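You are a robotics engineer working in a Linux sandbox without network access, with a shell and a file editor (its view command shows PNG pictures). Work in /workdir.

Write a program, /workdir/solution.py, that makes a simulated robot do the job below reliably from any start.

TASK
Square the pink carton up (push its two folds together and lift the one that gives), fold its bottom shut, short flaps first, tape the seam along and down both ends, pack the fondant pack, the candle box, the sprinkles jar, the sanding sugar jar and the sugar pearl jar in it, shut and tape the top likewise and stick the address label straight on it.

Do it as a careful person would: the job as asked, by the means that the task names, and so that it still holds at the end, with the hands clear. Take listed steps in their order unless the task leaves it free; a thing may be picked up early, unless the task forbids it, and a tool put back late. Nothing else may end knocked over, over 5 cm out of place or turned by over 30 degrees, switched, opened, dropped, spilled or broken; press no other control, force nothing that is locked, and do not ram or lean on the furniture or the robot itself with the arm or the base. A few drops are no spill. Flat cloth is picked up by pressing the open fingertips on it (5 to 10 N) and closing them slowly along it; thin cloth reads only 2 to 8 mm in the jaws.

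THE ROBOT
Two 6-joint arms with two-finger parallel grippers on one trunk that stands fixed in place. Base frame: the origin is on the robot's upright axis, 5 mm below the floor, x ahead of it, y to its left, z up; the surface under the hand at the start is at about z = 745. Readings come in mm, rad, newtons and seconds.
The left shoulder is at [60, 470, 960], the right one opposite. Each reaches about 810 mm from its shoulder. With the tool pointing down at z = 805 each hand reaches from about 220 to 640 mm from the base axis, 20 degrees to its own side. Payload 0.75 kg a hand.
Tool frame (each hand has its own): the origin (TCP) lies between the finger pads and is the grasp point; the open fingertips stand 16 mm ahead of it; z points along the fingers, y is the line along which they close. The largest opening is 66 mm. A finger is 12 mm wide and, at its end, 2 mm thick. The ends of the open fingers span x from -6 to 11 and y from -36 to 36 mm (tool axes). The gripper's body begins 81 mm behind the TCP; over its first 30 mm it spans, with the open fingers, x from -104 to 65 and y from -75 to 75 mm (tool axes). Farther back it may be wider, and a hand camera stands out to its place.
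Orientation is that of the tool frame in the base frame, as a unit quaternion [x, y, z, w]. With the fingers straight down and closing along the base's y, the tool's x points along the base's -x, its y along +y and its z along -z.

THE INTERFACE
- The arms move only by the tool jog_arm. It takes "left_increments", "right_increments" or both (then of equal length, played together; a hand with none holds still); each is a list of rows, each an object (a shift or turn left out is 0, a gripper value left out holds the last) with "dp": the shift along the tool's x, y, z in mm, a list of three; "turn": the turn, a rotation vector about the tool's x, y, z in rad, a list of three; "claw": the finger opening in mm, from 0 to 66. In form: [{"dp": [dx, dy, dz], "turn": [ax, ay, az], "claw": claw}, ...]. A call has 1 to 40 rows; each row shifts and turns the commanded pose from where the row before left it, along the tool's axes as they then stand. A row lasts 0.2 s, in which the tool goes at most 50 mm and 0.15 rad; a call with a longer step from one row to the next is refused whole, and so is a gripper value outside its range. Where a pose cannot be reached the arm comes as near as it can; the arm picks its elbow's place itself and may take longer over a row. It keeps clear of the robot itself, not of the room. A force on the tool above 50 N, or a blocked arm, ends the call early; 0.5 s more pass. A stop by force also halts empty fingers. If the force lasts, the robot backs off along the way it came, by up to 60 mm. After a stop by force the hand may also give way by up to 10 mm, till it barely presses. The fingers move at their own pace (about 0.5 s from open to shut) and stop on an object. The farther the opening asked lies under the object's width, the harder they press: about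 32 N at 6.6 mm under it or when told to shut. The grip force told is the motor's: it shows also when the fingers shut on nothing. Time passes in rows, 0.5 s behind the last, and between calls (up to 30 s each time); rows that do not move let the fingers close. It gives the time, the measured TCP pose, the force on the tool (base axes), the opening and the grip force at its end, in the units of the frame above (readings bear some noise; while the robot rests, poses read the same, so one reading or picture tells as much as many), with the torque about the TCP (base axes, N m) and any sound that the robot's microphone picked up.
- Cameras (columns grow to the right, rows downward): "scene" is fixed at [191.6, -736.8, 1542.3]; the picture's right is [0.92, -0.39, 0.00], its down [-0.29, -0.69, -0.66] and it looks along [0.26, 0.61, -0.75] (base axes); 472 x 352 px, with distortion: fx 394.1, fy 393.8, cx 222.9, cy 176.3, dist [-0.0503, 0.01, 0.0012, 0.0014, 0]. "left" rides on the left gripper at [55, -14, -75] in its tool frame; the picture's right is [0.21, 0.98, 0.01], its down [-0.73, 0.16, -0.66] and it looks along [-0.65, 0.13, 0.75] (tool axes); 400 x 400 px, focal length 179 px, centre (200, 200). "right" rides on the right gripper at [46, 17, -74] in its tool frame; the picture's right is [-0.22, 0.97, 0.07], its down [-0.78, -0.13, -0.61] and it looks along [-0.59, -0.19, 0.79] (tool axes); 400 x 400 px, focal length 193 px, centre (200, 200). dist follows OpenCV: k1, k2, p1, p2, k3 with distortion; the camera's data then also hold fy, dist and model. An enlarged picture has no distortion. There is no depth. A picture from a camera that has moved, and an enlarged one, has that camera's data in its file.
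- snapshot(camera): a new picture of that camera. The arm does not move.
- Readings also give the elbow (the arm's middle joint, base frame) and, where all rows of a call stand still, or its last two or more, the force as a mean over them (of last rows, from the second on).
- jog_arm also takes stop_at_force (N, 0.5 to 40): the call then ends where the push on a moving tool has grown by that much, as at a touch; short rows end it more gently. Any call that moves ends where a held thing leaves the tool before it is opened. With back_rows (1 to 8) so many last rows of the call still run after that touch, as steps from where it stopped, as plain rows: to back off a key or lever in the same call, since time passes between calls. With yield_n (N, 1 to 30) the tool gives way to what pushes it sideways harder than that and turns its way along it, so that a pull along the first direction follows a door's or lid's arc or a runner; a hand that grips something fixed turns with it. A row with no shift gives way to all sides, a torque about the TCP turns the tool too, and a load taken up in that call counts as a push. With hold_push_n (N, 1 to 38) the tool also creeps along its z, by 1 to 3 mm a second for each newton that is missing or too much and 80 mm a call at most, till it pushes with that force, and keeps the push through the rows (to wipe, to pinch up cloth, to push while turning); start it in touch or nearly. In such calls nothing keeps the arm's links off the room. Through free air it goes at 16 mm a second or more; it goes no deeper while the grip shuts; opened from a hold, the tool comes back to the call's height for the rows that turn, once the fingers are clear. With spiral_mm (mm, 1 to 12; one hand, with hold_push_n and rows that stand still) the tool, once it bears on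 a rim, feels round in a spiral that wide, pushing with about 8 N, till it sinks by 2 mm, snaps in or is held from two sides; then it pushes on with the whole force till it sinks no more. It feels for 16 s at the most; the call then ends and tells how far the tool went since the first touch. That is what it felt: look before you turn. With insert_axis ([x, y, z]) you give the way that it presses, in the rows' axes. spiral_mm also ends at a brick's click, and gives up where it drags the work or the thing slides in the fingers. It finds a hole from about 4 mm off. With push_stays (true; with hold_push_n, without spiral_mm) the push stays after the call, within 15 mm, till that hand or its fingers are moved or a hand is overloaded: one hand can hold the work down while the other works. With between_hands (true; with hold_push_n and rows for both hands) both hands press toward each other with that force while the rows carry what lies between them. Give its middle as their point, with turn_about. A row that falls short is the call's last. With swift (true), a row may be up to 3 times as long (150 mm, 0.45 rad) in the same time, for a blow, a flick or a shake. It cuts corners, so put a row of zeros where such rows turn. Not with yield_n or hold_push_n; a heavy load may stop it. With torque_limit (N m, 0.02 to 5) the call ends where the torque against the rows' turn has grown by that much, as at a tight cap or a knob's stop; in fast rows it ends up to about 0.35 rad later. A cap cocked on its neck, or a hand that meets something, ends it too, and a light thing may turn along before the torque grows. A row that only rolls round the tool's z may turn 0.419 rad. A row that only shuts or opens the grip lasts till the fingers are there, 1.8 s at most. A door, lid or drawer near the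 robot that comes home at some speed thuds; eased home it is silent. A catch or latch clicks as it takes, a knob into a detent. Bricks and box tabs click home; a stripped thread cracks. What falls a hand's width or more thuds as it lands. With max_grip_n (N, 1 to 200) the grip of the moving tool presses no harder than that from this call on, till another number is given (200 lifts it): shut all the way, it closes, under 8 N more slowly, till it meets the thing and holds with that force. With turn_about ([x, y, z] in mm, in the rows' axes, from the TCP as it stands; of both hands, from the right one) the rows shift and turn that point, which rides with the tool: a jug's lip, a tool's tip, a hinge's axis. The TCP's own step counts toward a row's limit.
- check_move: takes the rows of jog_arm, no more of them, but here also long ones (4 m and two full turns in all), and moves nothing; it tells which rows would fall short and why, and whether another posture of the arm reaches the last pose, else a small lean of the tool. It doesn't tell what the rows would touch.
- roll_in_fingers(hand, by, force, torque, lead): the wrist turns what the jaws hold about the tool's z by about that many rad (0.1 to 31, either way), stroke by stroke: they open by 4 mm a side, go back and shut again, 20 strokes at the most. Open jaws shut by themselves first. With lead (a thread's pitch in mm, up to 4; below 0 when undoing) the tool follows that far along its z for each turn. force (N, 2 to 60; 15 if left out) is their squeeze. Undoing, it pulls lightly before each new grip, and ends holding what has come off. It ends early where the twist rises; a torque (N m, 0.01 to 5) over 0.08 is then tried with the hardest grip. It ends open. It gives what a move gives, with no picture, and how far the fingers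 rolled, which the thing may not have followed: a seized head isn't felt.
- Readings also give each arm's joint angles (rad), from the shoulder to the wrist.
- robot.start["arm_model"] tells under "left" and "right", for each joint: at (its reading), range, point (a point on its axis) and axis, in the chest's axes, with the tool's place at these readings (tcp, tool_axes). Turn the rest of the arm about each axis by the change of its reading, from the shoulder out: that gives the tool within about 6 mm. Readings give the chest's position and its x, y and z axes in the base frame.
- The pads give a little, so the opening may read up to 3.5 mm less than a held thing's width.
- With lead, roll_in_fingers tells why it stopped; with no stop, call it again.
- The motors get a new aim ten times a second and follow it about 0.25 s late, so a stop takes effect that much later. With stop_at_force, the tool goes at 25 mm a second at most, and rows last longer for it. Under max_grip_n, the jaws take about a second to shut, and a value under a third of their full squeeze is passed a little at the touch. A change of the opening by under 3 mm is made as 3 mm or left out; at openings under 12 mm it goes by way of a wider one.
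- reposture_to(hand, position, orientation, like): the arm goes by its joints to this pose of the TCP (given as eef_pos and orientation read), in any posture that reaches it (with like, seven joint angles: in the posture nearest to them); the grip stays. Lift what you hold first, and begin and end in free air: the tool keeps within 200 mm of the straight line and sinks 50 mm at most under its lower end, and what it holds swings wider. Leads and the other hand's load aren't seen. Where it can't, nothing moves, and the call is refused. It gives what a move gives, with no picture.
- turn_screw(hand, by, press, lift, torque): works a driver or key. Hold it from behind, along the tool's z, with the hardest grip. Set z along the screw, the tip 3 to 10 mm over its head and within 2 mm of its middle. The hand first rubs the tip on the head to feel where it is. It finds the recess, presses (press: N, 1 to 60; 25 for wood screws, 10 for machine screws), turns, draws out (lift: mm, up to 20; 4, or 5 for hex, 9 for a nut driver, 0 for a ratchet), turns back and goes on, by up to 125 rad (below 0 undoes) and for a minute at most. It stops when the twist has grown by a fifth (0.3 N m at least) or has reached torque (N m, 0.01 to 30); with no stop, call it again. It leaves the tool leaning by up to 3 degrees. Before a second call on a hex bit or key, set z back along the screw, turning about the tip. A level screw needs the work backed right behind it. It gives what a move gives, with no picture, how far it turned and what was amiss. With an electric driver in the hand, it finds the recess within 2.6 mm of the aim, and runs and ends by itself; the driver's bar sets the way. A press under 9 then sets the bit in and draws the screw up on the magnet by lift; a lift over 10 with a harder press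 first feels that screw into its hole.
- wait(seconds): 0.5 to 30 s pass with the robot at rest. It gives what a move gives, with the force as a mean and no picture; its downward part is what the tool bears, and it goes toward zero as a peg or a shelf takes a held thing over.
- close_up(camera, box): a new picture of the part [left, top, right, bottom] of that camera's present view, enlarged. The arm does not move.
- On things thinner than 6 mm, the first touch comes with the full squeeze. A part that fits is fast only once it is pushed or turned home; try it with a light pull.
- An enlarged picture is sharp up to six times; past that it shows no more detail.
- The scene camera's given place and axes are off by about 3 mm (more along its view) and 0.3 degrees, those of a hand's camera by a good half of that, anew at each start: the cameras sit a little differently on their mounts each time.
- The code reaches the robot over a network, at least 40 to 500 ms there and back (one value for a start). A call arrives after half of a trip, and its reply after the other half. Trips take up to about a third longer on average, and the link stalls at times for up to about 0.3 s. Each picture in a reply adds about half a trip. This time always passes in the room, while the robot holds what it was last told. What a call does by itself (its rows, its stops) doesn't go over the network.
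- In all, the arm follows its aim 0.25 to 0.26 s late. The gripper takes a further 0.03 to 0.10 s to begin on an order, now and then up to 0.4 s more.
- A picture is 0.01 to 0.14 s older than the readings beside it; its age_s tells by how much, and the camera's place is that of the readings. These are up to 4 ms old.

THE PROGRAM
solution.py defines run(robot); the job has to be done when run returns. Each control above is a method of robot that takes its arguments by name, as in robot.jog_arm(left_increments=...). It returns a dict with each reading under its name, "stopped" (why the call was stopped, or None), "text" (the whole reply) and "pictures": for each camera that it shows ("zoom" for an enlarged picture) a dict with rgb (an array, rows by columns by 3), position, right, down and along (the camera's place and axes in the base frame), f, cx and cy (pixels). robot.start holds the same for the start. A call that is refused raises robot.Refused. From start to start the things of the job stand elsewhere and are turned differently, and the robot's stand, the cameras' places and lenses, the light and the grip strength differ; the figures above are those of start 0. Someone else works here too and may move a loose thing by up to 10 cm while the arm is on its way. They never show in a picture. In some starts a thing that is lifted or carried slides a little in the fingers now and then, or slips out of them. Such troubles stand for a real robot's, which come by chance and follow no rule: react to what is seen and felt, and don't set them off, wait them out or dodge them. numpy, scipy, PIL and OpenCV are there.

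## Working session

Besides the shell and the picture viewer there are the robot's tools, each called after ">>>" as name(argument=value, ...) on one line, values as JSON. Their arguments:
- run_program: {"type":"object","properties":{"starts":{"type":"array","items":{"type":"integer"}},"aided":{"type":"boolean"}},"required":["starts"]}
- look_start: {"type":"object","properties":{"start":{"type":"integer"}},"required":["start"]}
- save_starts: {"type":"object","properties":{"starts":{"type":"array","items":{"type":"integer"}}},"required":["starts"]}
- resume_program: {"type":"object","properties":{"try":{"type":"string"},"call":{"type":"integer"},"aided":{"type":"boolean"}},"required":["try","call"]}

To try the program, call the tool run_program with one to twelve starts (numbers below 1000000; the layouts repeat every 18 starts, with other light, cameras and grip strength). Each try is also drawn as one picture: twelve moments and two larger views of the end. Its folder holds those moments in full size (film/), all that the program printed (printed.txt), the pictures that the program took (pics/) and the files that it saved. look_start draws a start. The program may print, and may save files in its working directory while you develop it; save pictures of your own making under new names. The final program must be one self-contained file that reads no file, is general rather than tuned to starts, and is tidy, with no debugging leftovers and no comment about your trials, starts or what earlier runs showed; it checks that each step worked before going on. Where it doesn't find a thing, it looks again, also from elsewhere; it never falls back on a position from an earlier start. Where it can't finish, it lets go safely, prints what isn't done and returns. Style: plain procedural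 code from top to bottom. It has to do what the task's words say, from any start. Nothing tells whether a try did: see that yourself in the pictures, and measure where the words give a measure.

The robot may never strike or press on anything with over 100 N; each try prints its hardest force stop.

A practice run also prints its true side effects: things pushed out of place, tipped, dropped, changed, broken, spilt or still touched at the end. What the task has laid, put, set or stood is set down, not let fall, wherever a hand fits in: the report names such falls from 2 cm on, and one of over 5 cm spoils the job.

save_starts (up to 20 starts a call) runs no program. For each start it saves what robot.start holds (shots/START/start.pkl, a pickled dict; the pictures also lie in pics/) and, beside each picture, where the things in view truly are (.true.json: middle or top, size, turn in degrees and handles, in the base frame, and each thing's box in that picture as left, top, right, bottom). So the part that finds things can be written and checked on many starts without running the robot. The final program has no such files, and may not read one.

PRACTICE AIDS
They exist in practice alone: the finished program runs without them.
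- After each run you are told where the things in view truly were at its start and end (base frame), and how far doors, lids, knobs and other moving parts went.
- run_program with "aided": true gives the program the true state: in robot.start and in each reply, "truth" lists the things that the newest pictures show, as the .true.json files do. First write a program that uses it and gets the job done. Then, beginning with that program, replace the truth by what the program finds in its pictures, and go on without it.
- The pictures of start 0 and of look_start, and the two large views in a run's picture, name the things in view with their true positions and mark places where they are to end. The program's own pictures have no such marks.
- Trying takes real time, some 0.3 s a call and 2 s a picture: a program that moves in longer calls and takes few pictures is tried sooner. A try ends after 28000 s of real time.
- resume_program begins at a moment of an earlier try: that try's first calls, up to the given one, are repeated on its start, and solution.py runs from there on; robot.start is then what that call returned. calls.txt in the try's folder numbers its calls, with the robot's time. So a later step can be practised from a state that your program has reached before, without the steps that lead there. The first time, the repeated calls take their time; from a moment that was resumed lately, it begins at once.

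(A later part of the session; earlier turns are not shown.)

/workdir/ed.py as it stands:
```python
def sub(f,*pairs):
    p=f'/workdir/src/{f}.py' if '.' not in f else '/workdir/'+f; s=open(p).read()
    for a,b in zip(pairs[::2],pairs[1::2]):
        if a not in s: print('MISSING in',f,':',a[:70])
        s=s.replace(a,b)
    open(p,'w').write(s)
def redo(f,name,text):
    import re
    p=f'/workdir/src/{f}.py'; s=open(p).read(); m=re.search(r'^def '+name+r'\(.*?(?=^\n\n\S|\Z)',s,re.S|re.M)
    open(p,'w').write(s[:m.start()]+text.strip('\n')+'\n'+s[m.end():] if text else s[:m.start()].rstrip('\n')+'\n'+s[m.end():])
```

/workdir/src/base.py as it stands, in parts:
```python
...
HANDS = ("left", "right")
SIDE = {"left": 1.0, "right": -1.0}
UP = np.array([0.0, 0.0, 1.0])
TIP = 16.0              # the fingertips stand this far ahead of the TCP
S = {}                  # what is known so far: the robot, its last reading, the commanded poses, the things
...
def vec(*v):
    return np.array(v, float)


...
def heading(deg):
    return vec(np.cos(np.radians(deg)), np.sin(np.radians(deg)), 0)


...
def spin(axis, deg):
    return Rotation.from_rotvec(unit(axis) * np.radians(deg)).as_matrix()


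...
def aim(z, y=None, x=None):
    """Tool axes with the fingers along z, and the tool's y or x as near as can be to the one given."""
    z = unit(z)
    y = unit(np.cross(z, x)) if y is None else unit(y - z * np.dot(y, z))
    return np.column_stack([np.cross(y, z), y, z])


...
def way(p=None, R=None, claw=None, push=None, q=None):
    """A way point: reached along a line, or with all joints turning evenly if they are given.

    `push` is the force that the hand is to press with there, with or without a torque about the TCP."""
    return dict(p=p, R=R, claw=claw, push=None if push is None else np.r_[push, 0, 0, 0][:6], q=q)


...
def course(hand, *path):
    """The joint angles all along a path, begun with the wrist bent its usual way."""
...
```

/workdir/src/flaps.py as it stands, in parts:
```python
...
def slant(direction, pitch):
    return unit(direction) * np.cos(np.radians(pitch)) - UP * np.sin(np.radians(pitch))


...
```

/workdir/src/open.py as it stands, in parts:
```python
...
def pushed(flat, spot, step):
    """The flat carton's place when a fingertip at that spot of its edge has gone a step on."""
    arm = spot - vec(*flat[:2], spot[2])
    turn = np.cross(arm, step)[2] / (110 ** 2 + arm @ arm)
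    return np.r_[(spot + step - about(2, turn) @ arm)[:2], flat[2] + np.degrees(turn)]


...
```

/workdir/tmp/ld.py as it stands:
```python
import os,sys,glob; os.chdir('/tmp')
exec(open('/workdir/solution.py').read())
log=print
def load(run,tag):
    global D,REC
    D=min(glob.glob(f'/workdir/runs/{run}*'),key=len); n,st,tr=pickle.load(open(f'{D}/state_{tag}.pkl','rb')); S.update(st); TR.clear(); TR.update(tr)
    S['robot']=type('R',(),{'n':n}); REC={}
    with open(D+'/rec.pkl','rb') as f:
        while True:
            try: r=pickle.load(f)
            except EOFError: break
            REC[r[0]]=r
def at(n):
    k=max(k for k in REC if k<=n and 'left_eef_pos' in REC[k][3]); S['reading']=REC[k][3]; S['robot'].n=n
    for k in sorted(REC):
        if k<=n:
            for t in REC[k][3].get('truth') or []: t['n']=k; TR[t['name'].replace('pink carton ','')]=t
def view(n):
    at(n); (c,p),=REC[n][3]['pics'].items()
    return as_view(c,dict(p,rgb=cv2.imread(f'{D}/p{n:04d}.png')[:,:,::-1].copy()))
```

```bash
cd /workdir && cat > tmp/e.py <<'E'
from ed import *
sub('open','(110 ** 2 + arm @ arm)','(92 ** 2 + arm @ arm)')
E
PYTHONPATH=. python3 tmp/e.py; cat > tmp/t9.py <<'E'
exec(open('/workdir/tmp/ld.py').read())
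load('144_start65','btape'); print(S['work'],S['yaw'])
def ok(x,y,yaw,new,pitch=13):
    C=vec(x,y,0)
    def clamp(hand, turned, height, tilt, gap=0, press=10):
        t=1.0 if (new and (turned or height==200)) else 0
        Y=yaw+t*(S['yaw']-yaw); a,m=heading(Y),heading(Y+90)
        inward = -SIDE[hand] * m
        if hand == "left": R = spin(m, turned - 20) @ aim(slant(inward, 45 * tilt), x=-a) @ spin(UP, turned / 15)
        else: R = spin(m, turned - 36) @ aim(inward, x=UP) @ spin(vec(0, 1, 0), -pitch * tilt)
        middle = (C + (S["work"] - C) * max(t,turned / 180)) * (1, 1, 0) + (S["table"] + height) * UP
        return way(middle - (78 + gap) * inward - TIP * R[:, 2], R, 0 if hand == "left" else 66, press * inward)
    steps = [(0,190,1,70,0),(0, 106, 1, 40, 0), (0, 106, 1, 0, 0), (0, 106, 1)] + [(turned, 200, 0) for turned in range(0, 181, 30)] + [(180, 110, -1), (180, 66, -1),(180,90,-1,40)]
    s=''
    for hand in HANDS:
        try: course(hand,*[clamp(hand,*st) for st in steps]); s+='.'
        except Failed as e: s+=hand[0]
    return s
for wx,wy in ((415,-15),(357,-11)):
  S['work'][0]=wx; S['yaw']=wy
  for new in (0,1):
    print(wx,new,' | '.join(' '.join(ok(wx+dx,-165+dy,yaw,new) for yaw in (-30,-22,-15,-8,0,8,15)) for dx,dy in ((0,0),(0,50),(30,20),(-30,-30))))
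E
python3 -W ignore tmp/t9.py; for d in runs/14[24]_*; do sed -n '/MARK fork/,/MARK bshut/p' $d/log.txt | sed '/MARK bshut/q' | grep TRUE | head -3 | sed 's/.*carton://; s/ t90.*//; s/  */ /g' | tr '\n' ' '; echo $d; done
```

```text
[ 415.  -165.   737.2] -15.0
415 0 l. .. .. .. .r lr lr | l. .. .. .. .r lr lr | l. l. .. .. .r lr lr | l. .. .. .. .r lr lr
415 1 .. .. .. .. .. .. .. | .. .. .. .. .. .. l. | .. .. .. .. .. .. .. | .. .. .. .. .. .. ..
357 0 .r .. .. .. .. l. lr | .r .. .. .. .. l. lr | l. .. .. .. .. l. lr | .r .r .. .. .. l. lr
357 1 .r .. .. .. .. l. l. | .r .. .. .. .. .. l. | .. .. .. .. .. .. l. | .r .r .. .. .. l. l.
[ 421 -236 862] y-16 [ 404 -196 862] y-2 [ 396 -232 862] y-14 runs/142_start21
[ 404 -245 871] y-12 [ 405 -239 871] y-12 runs/142_start36
[ 406 -244 870] y-10 [ 407 -235 870] y-8 runs/142_start40
[ 423 -241 872] y-13 t92 [ 415 -181 868] y-6 [ 392 -236 868] y-15 runs/142_start43
[ 448 -222 867] y0 [ 447 -217 865] y3 runs/142_start45
[ 391 -251 868] y-15 [ 393 -246 869] y-14 runs/142_start48
[ 415 -247 863] y-11 [ 414 -243 861] y-10 runs/142_start49
[ 402 -248 857] y-14 [ 402 -246 857] y-13 runs/142_start50
[ 397 -241 861] y-17 [ 397 -242 860] y-17 runs/144_start55
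[ 398 -237 867] y-18 [ 398 -241 866] y-19 runs/144_start56
[ 397 -238 862] y-21 [ 393 -248 861] y-21 t89 runs/144_start57
runs/144_start59
[ 405 -246 865] y-16 [ 405 -246 864] y-15 runs/144_start60
[ 392 -245 871] y-16 [ 393 -246 869] y-17 runs/144_start62
[ 413 -231 865] y-20 [ 414 -228 865] y-12 runs/144_start63
[ 386 -242 868] y-14 [ 381 -244 867] y-15 runs/144_start64
[ 420 -213 861] y-7 [ 420 -194 861] y4 runs/144_start65
[ 405 -244 860] y-12 [ 400 -243 859] y-12 runs/144_start69
[ 399 -249 873] y-16 [ 400 -246 874] y-15 runs/144_start70
[ 428 -212 860] y-10 [ 420 -156 860] y16 [ 420 -156 860] y16 runs/144_start71
```

```bash
cd /workdir && wc src/*.py && cat src/flip.py && cat tmp/t9.py
```

```text
   394   2339  16863 src/base.py
   198   1039   7256 src/base_old.py
    89    587   4065 src/carton.py
   186    847  12065 src/dev.py
    19     59    865 src/dev0.py
   244   1842  12442 src/flaps.py
    30    264   1731 src/flip.py
   287   2017  14704 src/goods.py
    78    515   3928 src/label.py
   262   1829  13611 src/open.py
    61    323   2389 src/room.py
    57    272   2171 src/run.py
   168   1142   8647 src/see.py
    92    727   5261 src/survey.py
   234   1693  12222 src/tape.py
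   226   1707  12972 src/things.py
  2625  17202 131192 total


def turn_over():
    """Clamp the carton between the fingertips of both hands, lift it, turn it end over end and set it down."""
    C, a, m = see_carton()
    choose_work_place(103)

    def clamp(hand, turned, height, tilt, gap=0, press=10):
        inward = -SIDE[hand] * m
        if hand == "left":
            R = spin(m, turned - 20) @ aim(slant(inward, 45 * tilt), x=-a) @ spin(UP, turned / 15)
        else:
            R = spin(m, turned - 36) @ aim(inward, x=UP) @ spin(vec(0, 1, 0), -pitch * tilt)
        middle = (C + (S["work"] - C) * turned / 180) * (1, 1, 0) + (S["table"] + height) * UP
        return way(middle - (78 + gap) * inward - TIP * R[:, 2], R, 0 if hand == "left" else 66, press * inward)

    steps = [(0, 106, 1, 40, 0), (0, 106, 1, 0, 0), (0, 106, 1)] + [(turned, 200, 0) for turned in range(0, 181, 30)] + [(180, 110, -1), (180, 66, -1)]
    for pitch in (13, 19, 25, 31):
        ways = {hand: [clamp(hand, *step) for step in steps] for hand in HANDS}
        if min(gaps(hand_points(w["p"], w["R"], 66), obstacles()).min() for w in ways["right"][:3]) > 6:
            break
    travel(**{hand: [onto(hand, clamp(hand, 0, 190, 1, 70, 0), *ways[hand]), ways[hand][0]] for hand in HANDS})
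    for i, j in ((1, 4), (4, 10), (10, 12)):
        move(**{hand: ways[hand][i:j] for hand in HANDS}, speed=80, turn=0.1); rep(); peek(C, 280)
    move(**{hand: [clamp(hand, 180, 70, -1, 0, 0), clamp(hand, 180, 90, -1, 40, 0), raised(clamp(hand, 165, 90, -1, 50, 0), 120)] for hand in HANDS})
    stand_back()
    S.update(height=103, standing=np.r_[S["work"][:2], bearing(a)], folds=np.zeros(4))
    see_carton()
    if S["standing"][4:].max() > 45:
        raise Failed("the carton's open end is not up")
exec(open('/workdir/tmp/ld.py').read())
load('144_start65','btape'); print(S['work'],S['yaw'])
def ok(x,y,yaw,new,pitch=13):
    C=vec(x,y,0)
    def clamp(hand, turned, height, tilt, gap=0, press=10):
        t=1.0 if (new and (turned or height==200)) else 0
        Y=yaw+t*(S['yaw']-yaw); a,m=heading(Y),heading(Y+90)
        inward = -SIDE[hand] * m
        if hand == "left": R = spin(m, turned - 20) @ aim(slant(inward, 45 * tilt), x=-a) @ spin(UP, turned / 15)
        else: R = spin(m, turned - 36) @ aim(inward, x=UP) @ spin(vec(0, 1, 0), -pitch * tilt)
        middle = (C + (S["work"] - C) * max(t,turned / 180)) * (1, 1, 0) + (S["table"] + height) * UP
        return way(middle - (78 + gap) * inward - TIP * R[:, 2], R, 0 if hand == "left" else 66, press * inward)
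    steps = [(0,190,1,70,0),(0, 106, 1, 40, 0), (0, 106, 1, 0, 0), (0, 106, 1)] + [(turned, 200, 0) for turned in range(0, 181, 30)] + [(180, 110, -1), (180, 66, -1),(180,90,-1,40)]
    s=''
    for hand in HANDS:
        try: course(hand,*[clamp(hand,*st) for st in steps]); s+='.'
        except Failed as e: s+=hand[0]
    return s
for wx,wy in ((415,-15),(357,-11)):
  S['work'][0]=wx; S['yaw']=wy
  for new in (0,1):
    print(wx,new,' | '.join(' '.join(ok(wx+dx,-165+dy,yaw,new) for yaw in (-30,-22,-15,-8,0,8,15)) for dx,dy in ((0,0),(0,50),(30,20),(-30,-30))))
```

```bash
cd /workdir && cat src/flaps.py
```

```text
# ---------------------------------------------------------------- the flaps

def flap_hinge(box, flap):
    """The way out of the carton at an upper flap, the way along its hinge, the hinge's middle and its length."""
    C, a, m = box
    return {"near": (-a, m, C - 111.5 * a - 3.5 * UP, 146), "far": (a, m, C + 111.5 * a - 3.5 * UP, 146),
            "left": (m, a, C + 76.5 * m, 220), "right": (-m, a, C - 76.5 * m, 220)}[flap]


def on_flap(box, flap, angle, radius, R, along=0.0, face=1, press=0.0, claw=0, finger=0):
    """A way point with the fingertips on a flap that is folded in by `angle`, on its outer (1) or inner (-1) face.

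    `along` is the place along the hinge, ahead or to the left; `finger` picks one fingertip of an open hand."""
    out, side, hinge, _ = flap_hinge(box, flap)
    s, c = np.sin(np.radians(angle)), np.cos(np.radians(angle))
    normal = face * (c * out + s * UP)
    tip = hinge + along * side + radius * (c * UP - s * out) + 3 * normal
    return way(tip - R @ vec(0, finger * (claw / 2 + 1), TIP), R, claw, -press * normal)


def raised(point, by):
    return dict(point, p=point["p"] + (by * UP if np.isscalar(by) else by), push=None)


def pushing(point, push):
    return dict(point, push=np.r_[push, 0, 0, 0])


def slant(direction, pitch):
    return unit(direction) * np.cos(np.radians(pitch)) - UP * np.sin(np.radians(pitch))


def hooked(direction):
    """Tool axes that slant down in that direction with one finger above the other, so that its pad faces downward."""
    return aim(slant(direction, 48), x=np.cross(UP, direction))


def set_carton(within=9, aside=0):
    """Draw the standing carton by its right flap to the work place, or so far to the right of it."""
    goal = S["work"] - (0, aside, 0)
    for attempt in range(6):
        box = C, a, m = see_carton()
        shift_by, turn_by = (goal - C) * (1, 1, 0), wrap(S["yaw"] - bearing(a))
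        if max(np.linalg.norm(shift_by), 2.6 * abs(turn_by)) < within + 1.5 * attempt:
            return box
        fold, swing = min(S["standing"][7], 0), []
        p = C - 76.5 * m + 55 * spin(a, -fold) @ UP
        for t in np.linspace(0, 1, 6):
            Q = spin(UP, turn_by * t)
            swing.append(way(C + shift_by * t + Q @ (p - C), Q @ spin(a, -fold) @ aim((0.3 * (Q @ a)[0] + fold / 80) * a - UP, x=-a)))
        before, after = [raised(point, -65 * point["R"][:, 2]) for point in (swing[0], swing[-1])]
        travel(right=onto("right", dict(before, claw=60), *swing))
        move(right=[swing[0], way(claw=0), way()] + swing + [way(), way(claw=40), way(), after], speed=80, turn=0.08)
        stand_back(["right"])
        S["standing"][:3] = *goal[:2], S["yaw"]
    raise Failed("the carton could not be set in its place")


def splay(flap):
    """Bend an upper flap outward with one hand, while the other one holds the carton by a short flap."""
    box = C, a, m = carton_box()
    hand, other = HANDS if flap in ("left", "near") else HANDS[::-1]
    held, most = "far" if flap == "near" else "near", 100 if flap in HANDS else 85
    out, _, _, length = flap_hinge(box, flap)
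    R = {"left": aim(0.4 * a - m - UP, x=-UP), "right": aim(0.6 * m - UP, x=-UP)}
    arc = [on_flap(box, flap, angle, radius, R[hand], -50 * (flap in HANDS), -1, press) for angle, radius, press in
           ((25, 70, 0), (10, 55, 0), (-0.3 * most, 48, 2), (-0.6 * most, 48, 3), (-0.8 * most, 48, 4), (-most, 48, 5), (-0.5 * most, 52, 0))]
    angle = S["standing"][4 + FLAPS.index(held)]
    if angle > -15:
        grip = on_flap(box, held, angle, 48, aim(-0.8 * SIDE[other] * m - UP, x=-SIDE[other] * m), 15 * SIDE[other], 0, 0, 40)
        off = raised(grip, -70 * grip["R"][:, 2])
    else:
        grip, off = on_flap(box, held, angle, 14, R[other], face=-1), on_flap(box, held, 15, 70, R[other])
    travel(**{hand: [onto(hand, raised(arc[0], 45), *arc), arc[0]], other: [onto(other, raised(off, 30), grip), off]})
    move(**{other: [grip, way(claw=0), way()]}, speed=80)
    move(**{hand: arc[1:-1], other: [pushing(way(), -press * out * length / 220) for press in (3.5, 3.5, 2.5, 1.5)]}, speed=70)
    rep(); peek(C, 240)
    move(**{hand: [arc[-1], raised(arc[-1], 70)], other: [way(), way(claw=off["claw"]), off, raised(off, 30)]}, speed=100)
    S["folds"][FLAPS.index(flap)] = -0.5 * most
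    stand_back()


def open_top():
    """Bend all four upper flaps outward till they stay clear of the gripper."""
    for _ in range(10):
        set_carton()
        upright = [flap for flap in ("left", "right", "near", "far") if S["standing"][4 + FLAPS.index(flap)] > -30]
        if not upright:
            return
        splay(upright[0])
    raise Failed("the top flaps do not stay open")


def erect():
    """Set the carton in its place, and stand the long flaps up if they lean outward."""
    for beyond in (10, 22, 34, None):
        box = C, a, m = set_carton(9 if S["height"] > 150 else 14)
        if beyond is None or (S["standing"][[5, 7]] > (-13, -24)).all():
            return box
        arcs = {hand: [on_flap(box, hand, angle, radius, aim(-SIDE[hand] * m - 0.45 * UP, x=-UP), press=press, claw=50) for angle, radius, press in
                       ((-75, 100, 0), (-55, 55, 1), (-25, 55, 3), (beyond, 55, 4), (-40, 60, 0))] for hand in HANDS}
        travel(**{hand: [onto(hand, raised(arc[0], 90), *arc), arc[0]] for hand, arc in arcs.items()})
        move(**{hand: arc[1:] + [raised(arc[-1], 130)] for hand, arc in arcs.items()}, speed=70)
        S["folds"][[1, 3]] = -12
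        stand_back()


def fold_far_flap():
    """Hold the carton by its near flap, draw the far one in, and take that end's edge between the right fingers."""
    box = C, a, m = S["box"] = erect()
    start, R = min(S["standing"][4], S["standing"][6], 0) - 5, aim(-0.8 * m - UP, x=-m)
    gather = ((start - 20, 65 - start / 2, 0), (start, 58, 0.5), (0, 55, 1))
    hold = [on_flap(box, "near", angle, radius, R, 15, 1, press, 50, 1) for angle, radius, press in gather] + [on_flap(box, "near", 3, 55, R, 15)]
    pull = [on_flap(box, "far", angle, radius, aim(np.interp(angle, (-40, 75), (0.5, 0)) * m - UP, x=m), -8, 1, press, 50, 1)
            for angle, radius, press in gather + ((25, 58, 2), (50, 58, 3), (80, 54, 4), (110, 50, 4))]
    travel(left=[onto("left", raised(hold[0], 50), *hold), hold[0]], right=[onto("right", raised(pull[0], 50), *pull), pull[0]])
    move(left=hold[1:] + [way()] * 3, right=pull[1:3], speed=60)
    move(left=[pushing(hold[-1], press * a) for press in (2, 2.5, 1.5, 0)], right=pull[3:], speed=60)
    tips(); peek(C, 240)
    move(right=[raised(pull[-1], 80), astride(12, 66, 56), astride(14, 0, 56)], speed=80)
    if S["height"] > 150:
        move(right=[astride(16, -30, 60, 4), astride(8, -30, 19, 4)] + [astride(8, -30, 19, 4)] * 10, speed=60)
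        tips(); peek(C, 240)
        move(right=[astride(16, -26, 48), astride(20, -16, 48, 1)], speed=40)      # nearly level, the flap keeps the carton square
    else:
        move(right=[astride(16, -20, 60, 12), astride(20, -20, 48, 12)], speed=60)
    tips(); peek(C, 240); mark('far')
    travel(left=[way(claw=40), way(), way(hold[-1]["p"] - 60 * R[:, 2])])


def astride(inside, height, claw, press=0):
    """A way point with one of the right fingers outside the far wall and the other over the far flap."""
    C, a, m = S["box"]
    return way(C + (111.5 - inside) * a + (height + TIP - 3.5) * UP, aim(-UP, x=m), claw, -press * UP)


def fork(angle, radius, along, ahead, down, roll=0, claw=66):
    """A way point with one of the left fingers on the near flap and the other one outside the left flap."""
    C, a, _ = S["box"]
    line = slant(a, np.interp(C[0] + S["height"], (450, 490), (34, 24)))      # steeper where the arms' platform is near
    R = spin(line, roll) @ aim(line, x=-UP)
    return pushing(on_flap(S["box"], "near", angle, radius, R, along, claw=claw, finger=-1), ahead * a - down * UP)


def rolled_fork():
    """Way points that fold the left flap halfway with the outer finger, so that it keeps the far flap down."""
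    return [fork(95, 47, along, 0, 10, roll, claw) for along, roll, claw in ((22, 0, 66), (30, 15, 66), (30, 50, 66), (30, 75, 56), (30, 85, 50))]


def fold_near_flap():
    """Push the near flap in. The far one cannot be creased far in over the goods, so there it is held down."""
    aside = np.clip(38 - S["standing"][5], 30, 54)
    push = [fork(*step) for step in ((-25, 65, aside, 0, 0), (0, 62, aside, 2, 0), (25, 62, aside - 3, 3.5, 1),
                                     (50, 62, aside / 2 + 11, 3.5, 2), (75, 56, 25, 2, 4), (94, 48, 23, 1, 12))]
    travel(left=[onto("left", raised(push[0], 60), *push), push[0]])
    move(left=push[1:], speed=60)
    if S["height"] < 150:
        press_on("left", rolled_fork(), speed=40)
        move(left=pushing(way(), -10 * UP))
    else:
        move(left=fork(94, 48, 15, 1, 14), speed=40)
    tips(); peek(S["box"][0], 240); mark('fork')
    move(right=[astride(16, -20, 60), astride(16, 10, 60), astride(16, 90, 60)], speed=80)


def fold_right_flap():
    """Fold the right flap over the short ones, and draw the left hand out as it comes down.

    The upper finger ends on the flap and the lower one at the wall, where it keeps the carton from sliding."""
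    box = C, a, m = S["box"]
    arc = [on_flap(box, "right", angle, radius, hooked(m), -62, 1, press, 66, 1) for angle, radius, press in
           ((-35, 62, 0), (0, 53, 2), (25, 48, 4), (50, 42, 5), (65, 39, 6), (75, 39, 8), (90, 42, 12))]
    travel(right=[onto("right", raised(arc[0], 70), *arc), arc[0]])
    move(right=arc[1:-2], speed=60)
    rep(); peek(C, 240); mark('right')
    if S["height"] < 150:
        move(left=rolled_fork()[::-1], speed=40)
        rep(); peek(C, 240)
    p = aimed("left")[0]
    move(left=[way(p + 3 * UP - 15 * a, claw=66), way(p - 50 * a + 10 * UP), way(p - 75 * a + 28 * UP)], right=arc[-2:], speed=60)
    travel(left=way(aimed("left")[0] + 60 * UP + 40 * m))
    S["folds"] = vec(90, 0, 90, 90)
    mark('out')


def fold_left_flap():
    box = C, a, m = locate_carton()
    if S["standing"][[4, 6]].min() < 55:
        raise Failed("the short flaps did not stay under the long ones")
    start = S["standing"][5]
    fold = [on_flap(box, "left", angle, 58, hooked(spin(UP, -40) @ a), -80, 1, press) for angle, press in
            zip(np.r_[start - 35, np.linspace(start, 90, 5)], (0, 1, 3, 4, 5, 8))]
    travel(left=[onto("left", raised(fold[0], 70), *fold), fold[0]])
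    move(left=fold[1:], speed=60)
    rep('crease')


def hold_seam(beyond):
    """Set the left finger so far beyond the seam that its pad holds both long flaps; the right hand holds them meanwhile."""
    S["folds"] = vec(90, 90, 90, 50)
    box = C, a, m = see_carton()
    both = [on_flap(box, "right", angle, 46, aim(-UP, x=-a), 10, 1, press, 66, -1) for angle, press in ((15, 0), (45, 2), (70, 5), (90, 14))]
    travel(right=[onto("right", raised(both[0], 70), *both), both[0]])
    move(right=both[1:], speed=60)
    S["folds"][:] = 90
    box = C, a, m = locate_carton()
    hold = on_flap(box, "left", 90, 76.5 + beyond, hooked(spin(UP, -40) @ a), -88, 1, 12, 66, 1)
    travel(left=[way(), way(aimed("left")[0] + 35 * UP - 5 * a), raised(hold, 60 * UP - 14 * a), raised(hold, 20 * UP - 10 * a)], speed=80)
    travel(left=raised(hold, 10), speed=40)
    move(left=[raised(hold, 0), hold, hold], speed=40)
    rep('hold'); peek(C, 240)
    travel(right=[way(), raised(both[-1], 100)])


def shut_end():
    """Fold the upper flaps, the short ones first, and leave the left hand on the left one."""
    fold_far_flap()
    fold_near_flap()
    fold_right_flap()
    fold_left_flap()
    travel(right=[way()] + [way(aimed("right")[0] + up * UP - back * S["box"][2]) for up, back in ((30, 30), (90, 120))])


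def hold_shut():
    """Get both long flaps under the left finger."""
    beyond = 7
    for _ in range(4):
        hold_seam(beyond)
        see_carton()
        left, right = S["standing"][[5, 7]]
        if min(left, right) > 70:
            return stand_back(["right"])
        beyond += 4 * np.sign(left - right)
        lift_left_hand()
        S["folds"] = vec(90, 50, 90, 50)
        fold_left_flap()
    raise Failed("the long flaps could not be held shut")


def lift_left_hand():
    p, (_, a, m) = aimed("left")[0], carton_box()
    travel(left=[way(), way(p + 25 * UP - 25 * a), way(p + 110 * UP - 40 * a + 60 * m)])
```

```bash
cd /workdir && cat src/base.py
```

```text
import re

import cv2
import numpy as np
from scipy.optimize import least_squares
from scipy.spatial.transform import Rotation

HANDS = ("left", "right")
SIDE = {"left": 1.0, "right": -1.0}
UP = np.array([0.0, 0.0, 1.0])
TIP = 16.0              # the fingertips stand this far ahead of the TCP

S = {}                  # what is known so far: the robot, its last reading, the commanded poses, the things


class Failed(Exception):
    """A step did not work and could not be put right."""


class Stopped(Failed):
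    """The robot ended a move early."""


# ---------------------------------------------------------------- geometry

def vec(*v):
    return np.array(v, float)


def unit(v):
    return np.asarray(v, float) / np.linalg.norm(v)


def heading(deg):
    return vec(np.cos(np.radians(deg)), np.sin(np.radians(deg)), 0)


def bearing(v):
    return np.degrees(np.arctan2(v[1], v[0]))


def wrap(deg, period=360.0):
    return (deg + period / 2) % period - period / 2


def spin(axis, deg):
    return Rotation.from_rotvec(unit(axis) * np.radians(deg)).as_matrix()


def rotvec(R):
    return Rotation.from_matrix(R).as_rotvec()


def rotmat(v):
    return Rotation.from_rotvec(v).as_matrix()


def aim(z, y=None, x=None):
    """Tool axes with the fingers along z, and the tool's y or x as near as can be to the one given."""
    z = unit(z)
    y = unit(np.cross(z, x)) if y is None else unit(y - z * np.dot(y, z))
    return np.column_stack([np.cross(y, z), y, z])


# ---------------------------------------------------------------- the arms

UPPER_ARM, FOREARM, HAND = 305.85, 300.0, 199.7
ELBOW_SET = np.arctan2(59.55, 300.0)
LOW = vec(-3.054, -1.815, 0.035, -3.054, -1.832, -3.054)
HIGH = vec(3.054, 1.221, 3.106, 3.054, 2.199, 3.054)
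STIFFNESS = vec(50, 230, 230, 65, 45, 10)       # of the joints, N m for each radian
FRICTION = vec(4, 12, 12, 4, 3, 8) / 1000       # so many radians a joint stays behind its motor's aim
SAG = vec(15, 30, 35, 60, 60, 60) / 1000        # and at most so many it gives way under the weight
LONGEST_LEAD = 75.0     # the robot drops a command that lies farther than this from the tool
STATE = ("aim", "lead", "push", "sense")
MIRROR = np.diag([1.0, -1.0, 1.0])
TOOL_AT_ZERO = np.array([[0.0, 0, 1], [0, 1, 0], [-1, 0, 0]])


def about(i, rad):
    c, s = np.cos(rad), np.sin(rad)
    R = np.eye(3)
    j, k = (i + 1) % 3, (i + 2) % 3
    R[j, j], R[j, k], R[k, j], R[k, k] = c, -s, s, c
    return R


def arm_points(hand, q):
    """Elbow, wrist, TCP and tool axes at the six joint angles q."""
    R = about(2, q[0]) @ about(1, q[1])
    elbow = vec(60, -470, 960) + R @ vec(59.55, 0, 300)
    R = R @ about(1, q[2] - np.pi / 2)
    wrist = elbow + FOREARM * R[:, 0]
    R = R @ about(0, q[3]) @ about(1, q[4]) @ about(0, q[5])
    M = MIRROR if hand == "left" else np.eye(3)
    return *(np.array([elbow, wrist, wrist + HAND * R[:, 0]]) @ M + S["base"][hand]), M @ R @ TOOL_AT_ZERO @ M


def joints_for(hand, p, R, near):
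    """The joint angles nearest to `near` for a pose, whatever their range; None beyond the arm's length."""
    p = p - S["base"][hand]
    if hand == "left":
        p, R = MIRROR @ p, MIRROR @ R @ MIRROR
    w = p - HAND * R[:, 2] - vec(60, -470, 960)
    out, far = np.hypot(w[0], w[1]), np.linalg.norm(w)
    if not 120 < far < UPPER_ARM + FOREARM - 1:
        return None
    lift = np.arccos((UPPER_ARM ** 2 + far ** 2 - FOREARM ** 2) / (2 * UPPER_ARM * far))
    bend = np.arccos((far ** 2 - UPPER_ARM ** 2 - FOREARM ** 2) / (2 * UPPER_ARM * FOREARM))
    q = [np.arctan2(w[1], w[0]), np.arctan2(out, w[2]) - lift - ELBOW_SET, bend + ELBOW_SET]
    W = (about(2, q[0]) @ about(1, q[1] + q[2] - np.pi / 2)).T @ R @ TOOL_AT_ZERO.T
    ways = []
    for s in (1, -1):
        way = vec(*q, np.arctan2(s * W[1, 0], -s * W[2, 0]), s * np.arccos(np.clip(W[0, 0], -1, 1)),
                  np.arctan2(s * W[0, 1], s * W[0, 2]))
        ways.append(near + wrap(way - near, 2 * np.pi))
    return min(ways, key=lambda way: np.abs(way - near).sum())


def joint_room(q):
    return -1.0 if q is None else min((q - LOW).min(), (HIGH - q).min())


def jacobian(hand, q):
    """Metres and radians at the TCP for each radian of each joint."""
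    p, R = arm_points(hand, q)[2:]
    columns = []
    for nudge in 1e-5 * np.eye(6):
        p1, R1 = arm_points(hand, q + nudge)[2:]
        columns.append(np.r_[(p1 - p) / 1000, rotvec(R1 @ R.T)] / 1e-5)
    return np.column_stack(columns)


def read_pose(hand):
    r = S["reading"]
    return r[hand + "_eef_pos"] + S["base"][hand], Rotation.from_quat(r[hand + "_orientation"]).as_matrix()


def joints(hand):
    """The true joint angles: those read, put right by the offsets found in the calibration."""
    q = np.delete(np.array(S["reading"][hand + "_joint angles"], float), 2)
    finer = joints_for(hand, *read_pose(hand), q)
    return (q if finer is None or np.abs(finer - q).max() > 0.03 else finer) + S["offset"][hand]


def pose(hand):
    return arm_points(hand, joints(hand))[2:]


def force(hand):
    return np.array(S["reading"][hand + "_wrist_force"], float)


def moment(hand):
    return np.array(S["reading"][hand + "_moment"], float)


def opening(hand):
    return S["reading"][hand + "_gripper_width"]


def aimed(hand):
    return arm_points(hand, S["aim"][hand])[2:]


def way(p=None, R=None, claw=None, push=None, q=None):
    """A way point: reached along a line, or with all joints turning evenly if they are given.

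    `push` is the force that the hand is to press with there, with or without a torque about the TCP."""
    return dict(p=p, R=R, claw=claw, push=None if push is None else np.r_[push, 0, 0, 0][:6], q=q)


def within_reach(hand, p, R):
    """A pose, drawn in if it lies just beyond the stretched arm, and steeper if the left gripper comes near the platform."""
    for _ in range(12):
        if hand == "right" or p[0] > 400 or R[0, 2] < 0.4 or gaps(p + GRIPPER @ R.T, [PLATFORM]).min() > 14:
            break
        tip, R = p + TIP * R[:, 2], spin(vec(0, 1, 0), 1) @ R
        p = tip - TIP * R[:, 2]
    wrist = p - HAND * R[:, 2] - vec(60, 470 * SIDE[hand], 960) - S["base"][hand]
    return p - np.clip(np.linalg.norm(wrist) - 600, 0, 25) * unit(wrist), R


def lowest(hand, q):
    return hand_points(*arm_points(hand, q)[2:], 66)[:, 2].min()


def leg(hand, q0, point, speed, turn, rows=None):
    """The joint angles from q0 to a way point, one row apart; on a way by the joints the hand is kept from dipping."""
    p0, R0 = arm_points(hand, q0)[2:]
    if point["q"] is not None:
        change = point["q"] - q0
        rates = [jacobian(hand, q0 + t * change) @ change for t in np.linspace(0, 1, 5)]
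        need = max(max(np.linalg.norm(r[:3]) * 5000 / speed, np.linalg.norm(r[3:]) / turn) for r in rates)
        rows = rows or int(max(need, np.abs(change).max() / 0.2)) + 1
        steps, floor = [q0 + change * k / rows for k in range(1, rows + 1)], min(lowest(hand, q0), lowest(hand, point["q"]))
        for q in steps:
            p = arm_points(hand, q)[2]
            q[1] -= max(floor - 3 - lowest(hand, q), 0) / np.hypot(p[0] - 60, p[1] - 470 * SIDE[hand])
        return steps
    shift = np.zeros(3) if point["p"] is None else point["p"] - p0
    twist = np.zeros(3) if point["R"] is None else rotvec(R0.T @ point["R"])
    rows = rows or int(max(np.linalg.norm(shift) * 5 / speed, np.linalg.norm(twist) / turn)) + 1
    out = [q0]
    for k in range(1, rows + 1):
        out.append(joints_for(hand, *within_reach(hand, p0 + shift * k / rows, R0 @ rotmat(twist * k / rows)), out[-1]))
        if joint_room(out[-1]) < 0:
            raise Failed(f"the {hand} arm does not reach {np.round(p0 + shift * k / rows)}")
    return out[1:]


def ordered(hand, q, lead):
    """The pose to command so that the motors aim `lead` beyond the true joint angles q."""
    return arm_points(hand, np.clip(q + lead - S["offset"][hand], LOW + 0.01, HIGH - 0.01))[2:]


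def lead_for(hand, q, push):
    """How far the motors must aim beyond the joint angles q for the hand to press with that force and torque."""
    J = jacobian(hand, q)
    lead = J.T @ push / STIFFNESS
    return lead / max(1.0, 1000 * np.linalg.norm(J[:3] @ lead) / (0.7 * LONGEST_LEAD))


def strain(hand):
    return np.linalg.norm(S["command"][hand][0] - read_pose(hand)[0])


def state_of(hand):
    return np.array([S[key][hand] for key in STATE])


def plan_rows(paths, speed, turn):
    """For each hand its rows, the hands in time with each other.

    A row holds the joint angles, the motors' lead, the part of it that is a push, the way that each joint last
    turned (its friction acts against that), and the opening."""
    plan = {hand: [(state_of(hand), None)] for hand in paths}
    for i in range(max(len(path) for path in paths.values())):
        points = {hand: path[min(i, len(path) - 1)] for hand, path in paths.items()}
        rows = max(len(leg(hand, plan[hand][-1][0][0], point, speed, turn)) for hand, point in points.items())
        for hand, point in points.items():
            q0, _, push0, sense = plan[hand][-1][0]
            steps = leg(hand, q0, point, speed, turn, rows)
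            push1 = 0 if point["push"] is None else lead_for(hand, steps[-1], point["push"])
            for k, (before, q) in enumerate(zip([q0] + steps, steps)):
                sense = np.clip(sense + (q - before) / 0.003, -1, 1)
                push = push0 + (push1 - push0) * (k + 1) / rows
                plan[hand].append((np.array([q, S["trim"][hand] + FRICTION * sense + push, push, sense]), point["claw"]))
    return {hand: rows[1:] for hand, rows in plan.items()}


def short_rows(plan):
    """The same plan, with rows that are too long for the robot split up."""
    fine, last = {hand: [] for hand in plan}, {hand: state_of(hand) for hand in plan}
    for rows in zip(*plan.values()):
        parts = 1
        for hand, (state, _) in zip(plan, rows):
            (p0, R0), (p1, R1) = ordered(hand, *last[hand][:2]), ordered(hand, *state[:2])
            parts = max(parts, 1 + int(max(np.linalg.norm(p1 - p0) / 45, np.linalg.norm(rotvec(R0.T @ R1)) / 0.135,
                                           np.abs(state[0] - last[hand][0]).max() / 0.25)))
        for hand, (state, claw) in zip(plan, rows):
            fine[hand] += [(last[hand] + (state - last[hand]) * (k + 1) / parts, claw) for k in range(parts)]
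            last[hand] = state
    return fine


def play(plan, options):
    """Send planned rows to the robot. Gives why they were stopped, or None, and the commanded poses on the way."""
    orders, passed = {}, {}
    for hand, rows in plan.items():
        passed[hand] = [S["command"][hand]] + [ordered(hand, *state[:2]) for state, _ in rows]
        orders[hand + "_increments"] = [
            {"dp": (R0.T @ (p1 - p0)).tolist(), "turn": rotvec(R0.T @ R1).tolist(),
             **({} if claw is None else {"claw": float(claw)})}
            for (p0, R0), (p1, R1), (_, claw) in zip(passed[hand], passed[hand][1:], rows)]
    S["reading"] = S["robot"].jog_arm(**orders, **options)
    S["heard"] += S["reading"].get("heard") or ""
    short = [float(mm) for mm in re.findall(r"short by ([\d.]+) mm", S["reading"]["text"])]
    S["astray"].update(plan if short else ())
    off = max(np.linalg.norm(pose(hand)[0] - arm_points(hand, rows[-1][0][0])[2]) for hand, rows in plan.items())
    return S["reading"]["stopped"] or ("out of reach" if min(sum(short), off) > 15 else None), passed


def move(left=None, right=None, speed=150, turn=0.12, **options):
    """Take the hands through way points. The move goes on when something that lay between the fingers leaves them."""
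    paths = {hand: [path] if isinstance(path, dict) else path for hand, path in zip(HANDS, (left, right)) if path}
    plan, restarts, S["heard"] = plan_rows(paths, speed, turn), 0, ""
    while any(plan.values()):
        plan = short_rows(plan)
        part = {hand: rows[:40] for hand, rows in plan.items()}
        stopped, passed = play(part, options)
        if S["held"] and S["held"][0] == "gun" and opening("right") < 8:
            stopped, S["held"], S["gun fell"] = "left without the tape gun", None, True
        if stopped and "left the tool" in stopped and restarts < 12:
            restarts += 1
            row = re.search(r"row (\d+)", stopped)
            count = len(next(iter(plan.values())))
            done = min(int(row[1]) if row else 40, 40, count - 1)
            plan = {hand: plan.get(hand, [(state_of(hand), None)] * count)[done:] for hand in HANDS}
            for hand in HANDS:
                take_stock(hand)
        elif stopped:
            for hand in part if "row's line" in stopped else HANDS:
                take_stock(hand, passed[hand] if "row's line" in stopped else None)
            raise Stopped("a hand was " + stopped)
        else:
            for hand, rows in part.items():
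                S["command"][hand] = passed[hand][-1]
                for key, value in zip(STATE, rows[-1][0]):
                    S[key][hand] = value
            plan = {hand: rows[40:] for hand, rows in plan.items()}
            for hand in HANDS if max(map(strain, HANDS)) > LONGEST_LEAD else ():
                take_stock(hand)


def press_on(hand, path, **options):
    """A move that may well be stopped by what the hand meets. Tells whether it was."""
    try:
        move(**{hand: path}, **options)
    except Stopped:
        restate(hand)
        return True
    return False


def travel(left=None, right=None, speed=200, turn=0.12):
    """Move through free air, and learn from where the hands come to rest how much the joints sag there."""
    move(left, right, speed, turn)
    for hand, path in zip(HANDS, (left, right)):
        behind = np.abs(S["aim"][hand] + S["lead"][hand] - joints(hand))
        if path and (hand in S["astray"] or (behind > SAG + vec(0, 0.025, 0, 0, 0, 0)).any()):
            restate(hand)
        if path:
            short = S["aim"][hand] - joints(hand)
            S["trim"][hand] = np.clip(S["trim"][hand] + 0.8 * short, -SAG, SAG)
            S["aim"][hand], S["lead"][hand] = joints(hand), S["lead"][hand] + short


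def restate(hand):
    """Give the robot the commanded pose outright: rows only add to it, and it is changed unasked near the robot."""
    p, R = S["command"][hand]
    before = S["aim"][hand] + S["lead"][hand] - joints(hand)
    try:
        S["reading"] = S["robot"].reposture_to(hand=hand, position=(p - S["base"][hand]).tolist(), like=list(S["reading"][hand + "_joint angles"]),
                                               orientation=Rotation.from_matrix(R).as_quat().tolist())
        S["astray"].discard(hand)
    except S["robot"].Refused as e:
        log('refused', e)
    log(f"[{S['robot'].n}] restate", hand, (1000 * before).astype(int), (1000 * (S["aim"][hand] + S["lead"][hand] - joints(hand))).astype(int))


def take_stock(hand, line=None):
    """Note where a stop has left the commanded pose: on the rows' line as far as the tool got, or else at the tool."""
    p, R = read_pose(hand)
    places = [] if line else [(p, R)]
    for (p0, R0), (p1, R1) in zip(line, line[1:]) if line else []:
        t = np.clip(np.dot(p - p0, p1 - p0) / max(np.dot(p1 - p0, p1 - p0), 1e-9), 0, 1)
        places.append((p0 + t * (p1 - p0), R0 @ rotmat(t * rotvec(R0.T @ R1))))
    S["command"][hand] = min(places, key=lambda place: np.linalg.norm(place[0] - p))
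    q = joints_for(hand, *S["command"][hand], joints(hand) - S["offset"][hand])
    S["aim"][hand] = joints(hand)
    S["lead"][hand] = np.zeros(6) if q is None else q + S["offset"][hand] - joints(hand)
    S["push"][hand], S["sense"][hand] = np.zeros(6), np.zeros(6)


def course(hand, *path):
    """The joint angles all along a path, begun with the wrist bent its usual way."""
    steps = [joints_for(hand, *within_reach(hand, path[0]["p"], path[0]["R"]), vec(0, 0, 1.5, 0, 1.5, 0))]
    if steps[0] is not None and steps[0][4] < 0:
        steps[0] = wrap(steps[0] * vec(1, 1, 1, 1, -1, 1) + np.pi * vec(0, 0, 0, 1, 0, 1), 2 * np.pi)
    if joint_room(steps[0]) < 0:
        raise Failed(f"the {hand} arm does not reach {np.round(path[0]['p'])}")
    for point in path[1:]:
        steps += leg(hand, steps[-1], point, 150, 0.12)
    return np.array(steps)


def posture(hand, *path):
    return course(hand, *path)[0]


def onto(hand, *path):
    """A way point that takes the arm by its joints to the beginning of a path."""
    return way(q=posture(hand, *path), claw=path[0]["claw"])


def begin(robot, reading):
    S.clear()
    S.update(robot=robot, reading=reading, held=None, astray=set(), command={}, base={hand: np.zeros(3) for hand in HANDS})
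    for key in STATE + ("trim", "offset"):
        S[key] = {hand: np.zeros(6) for hand in HANDS}
    for hand in HANDS:
        take_stock(hand)
        restate(hand)
```

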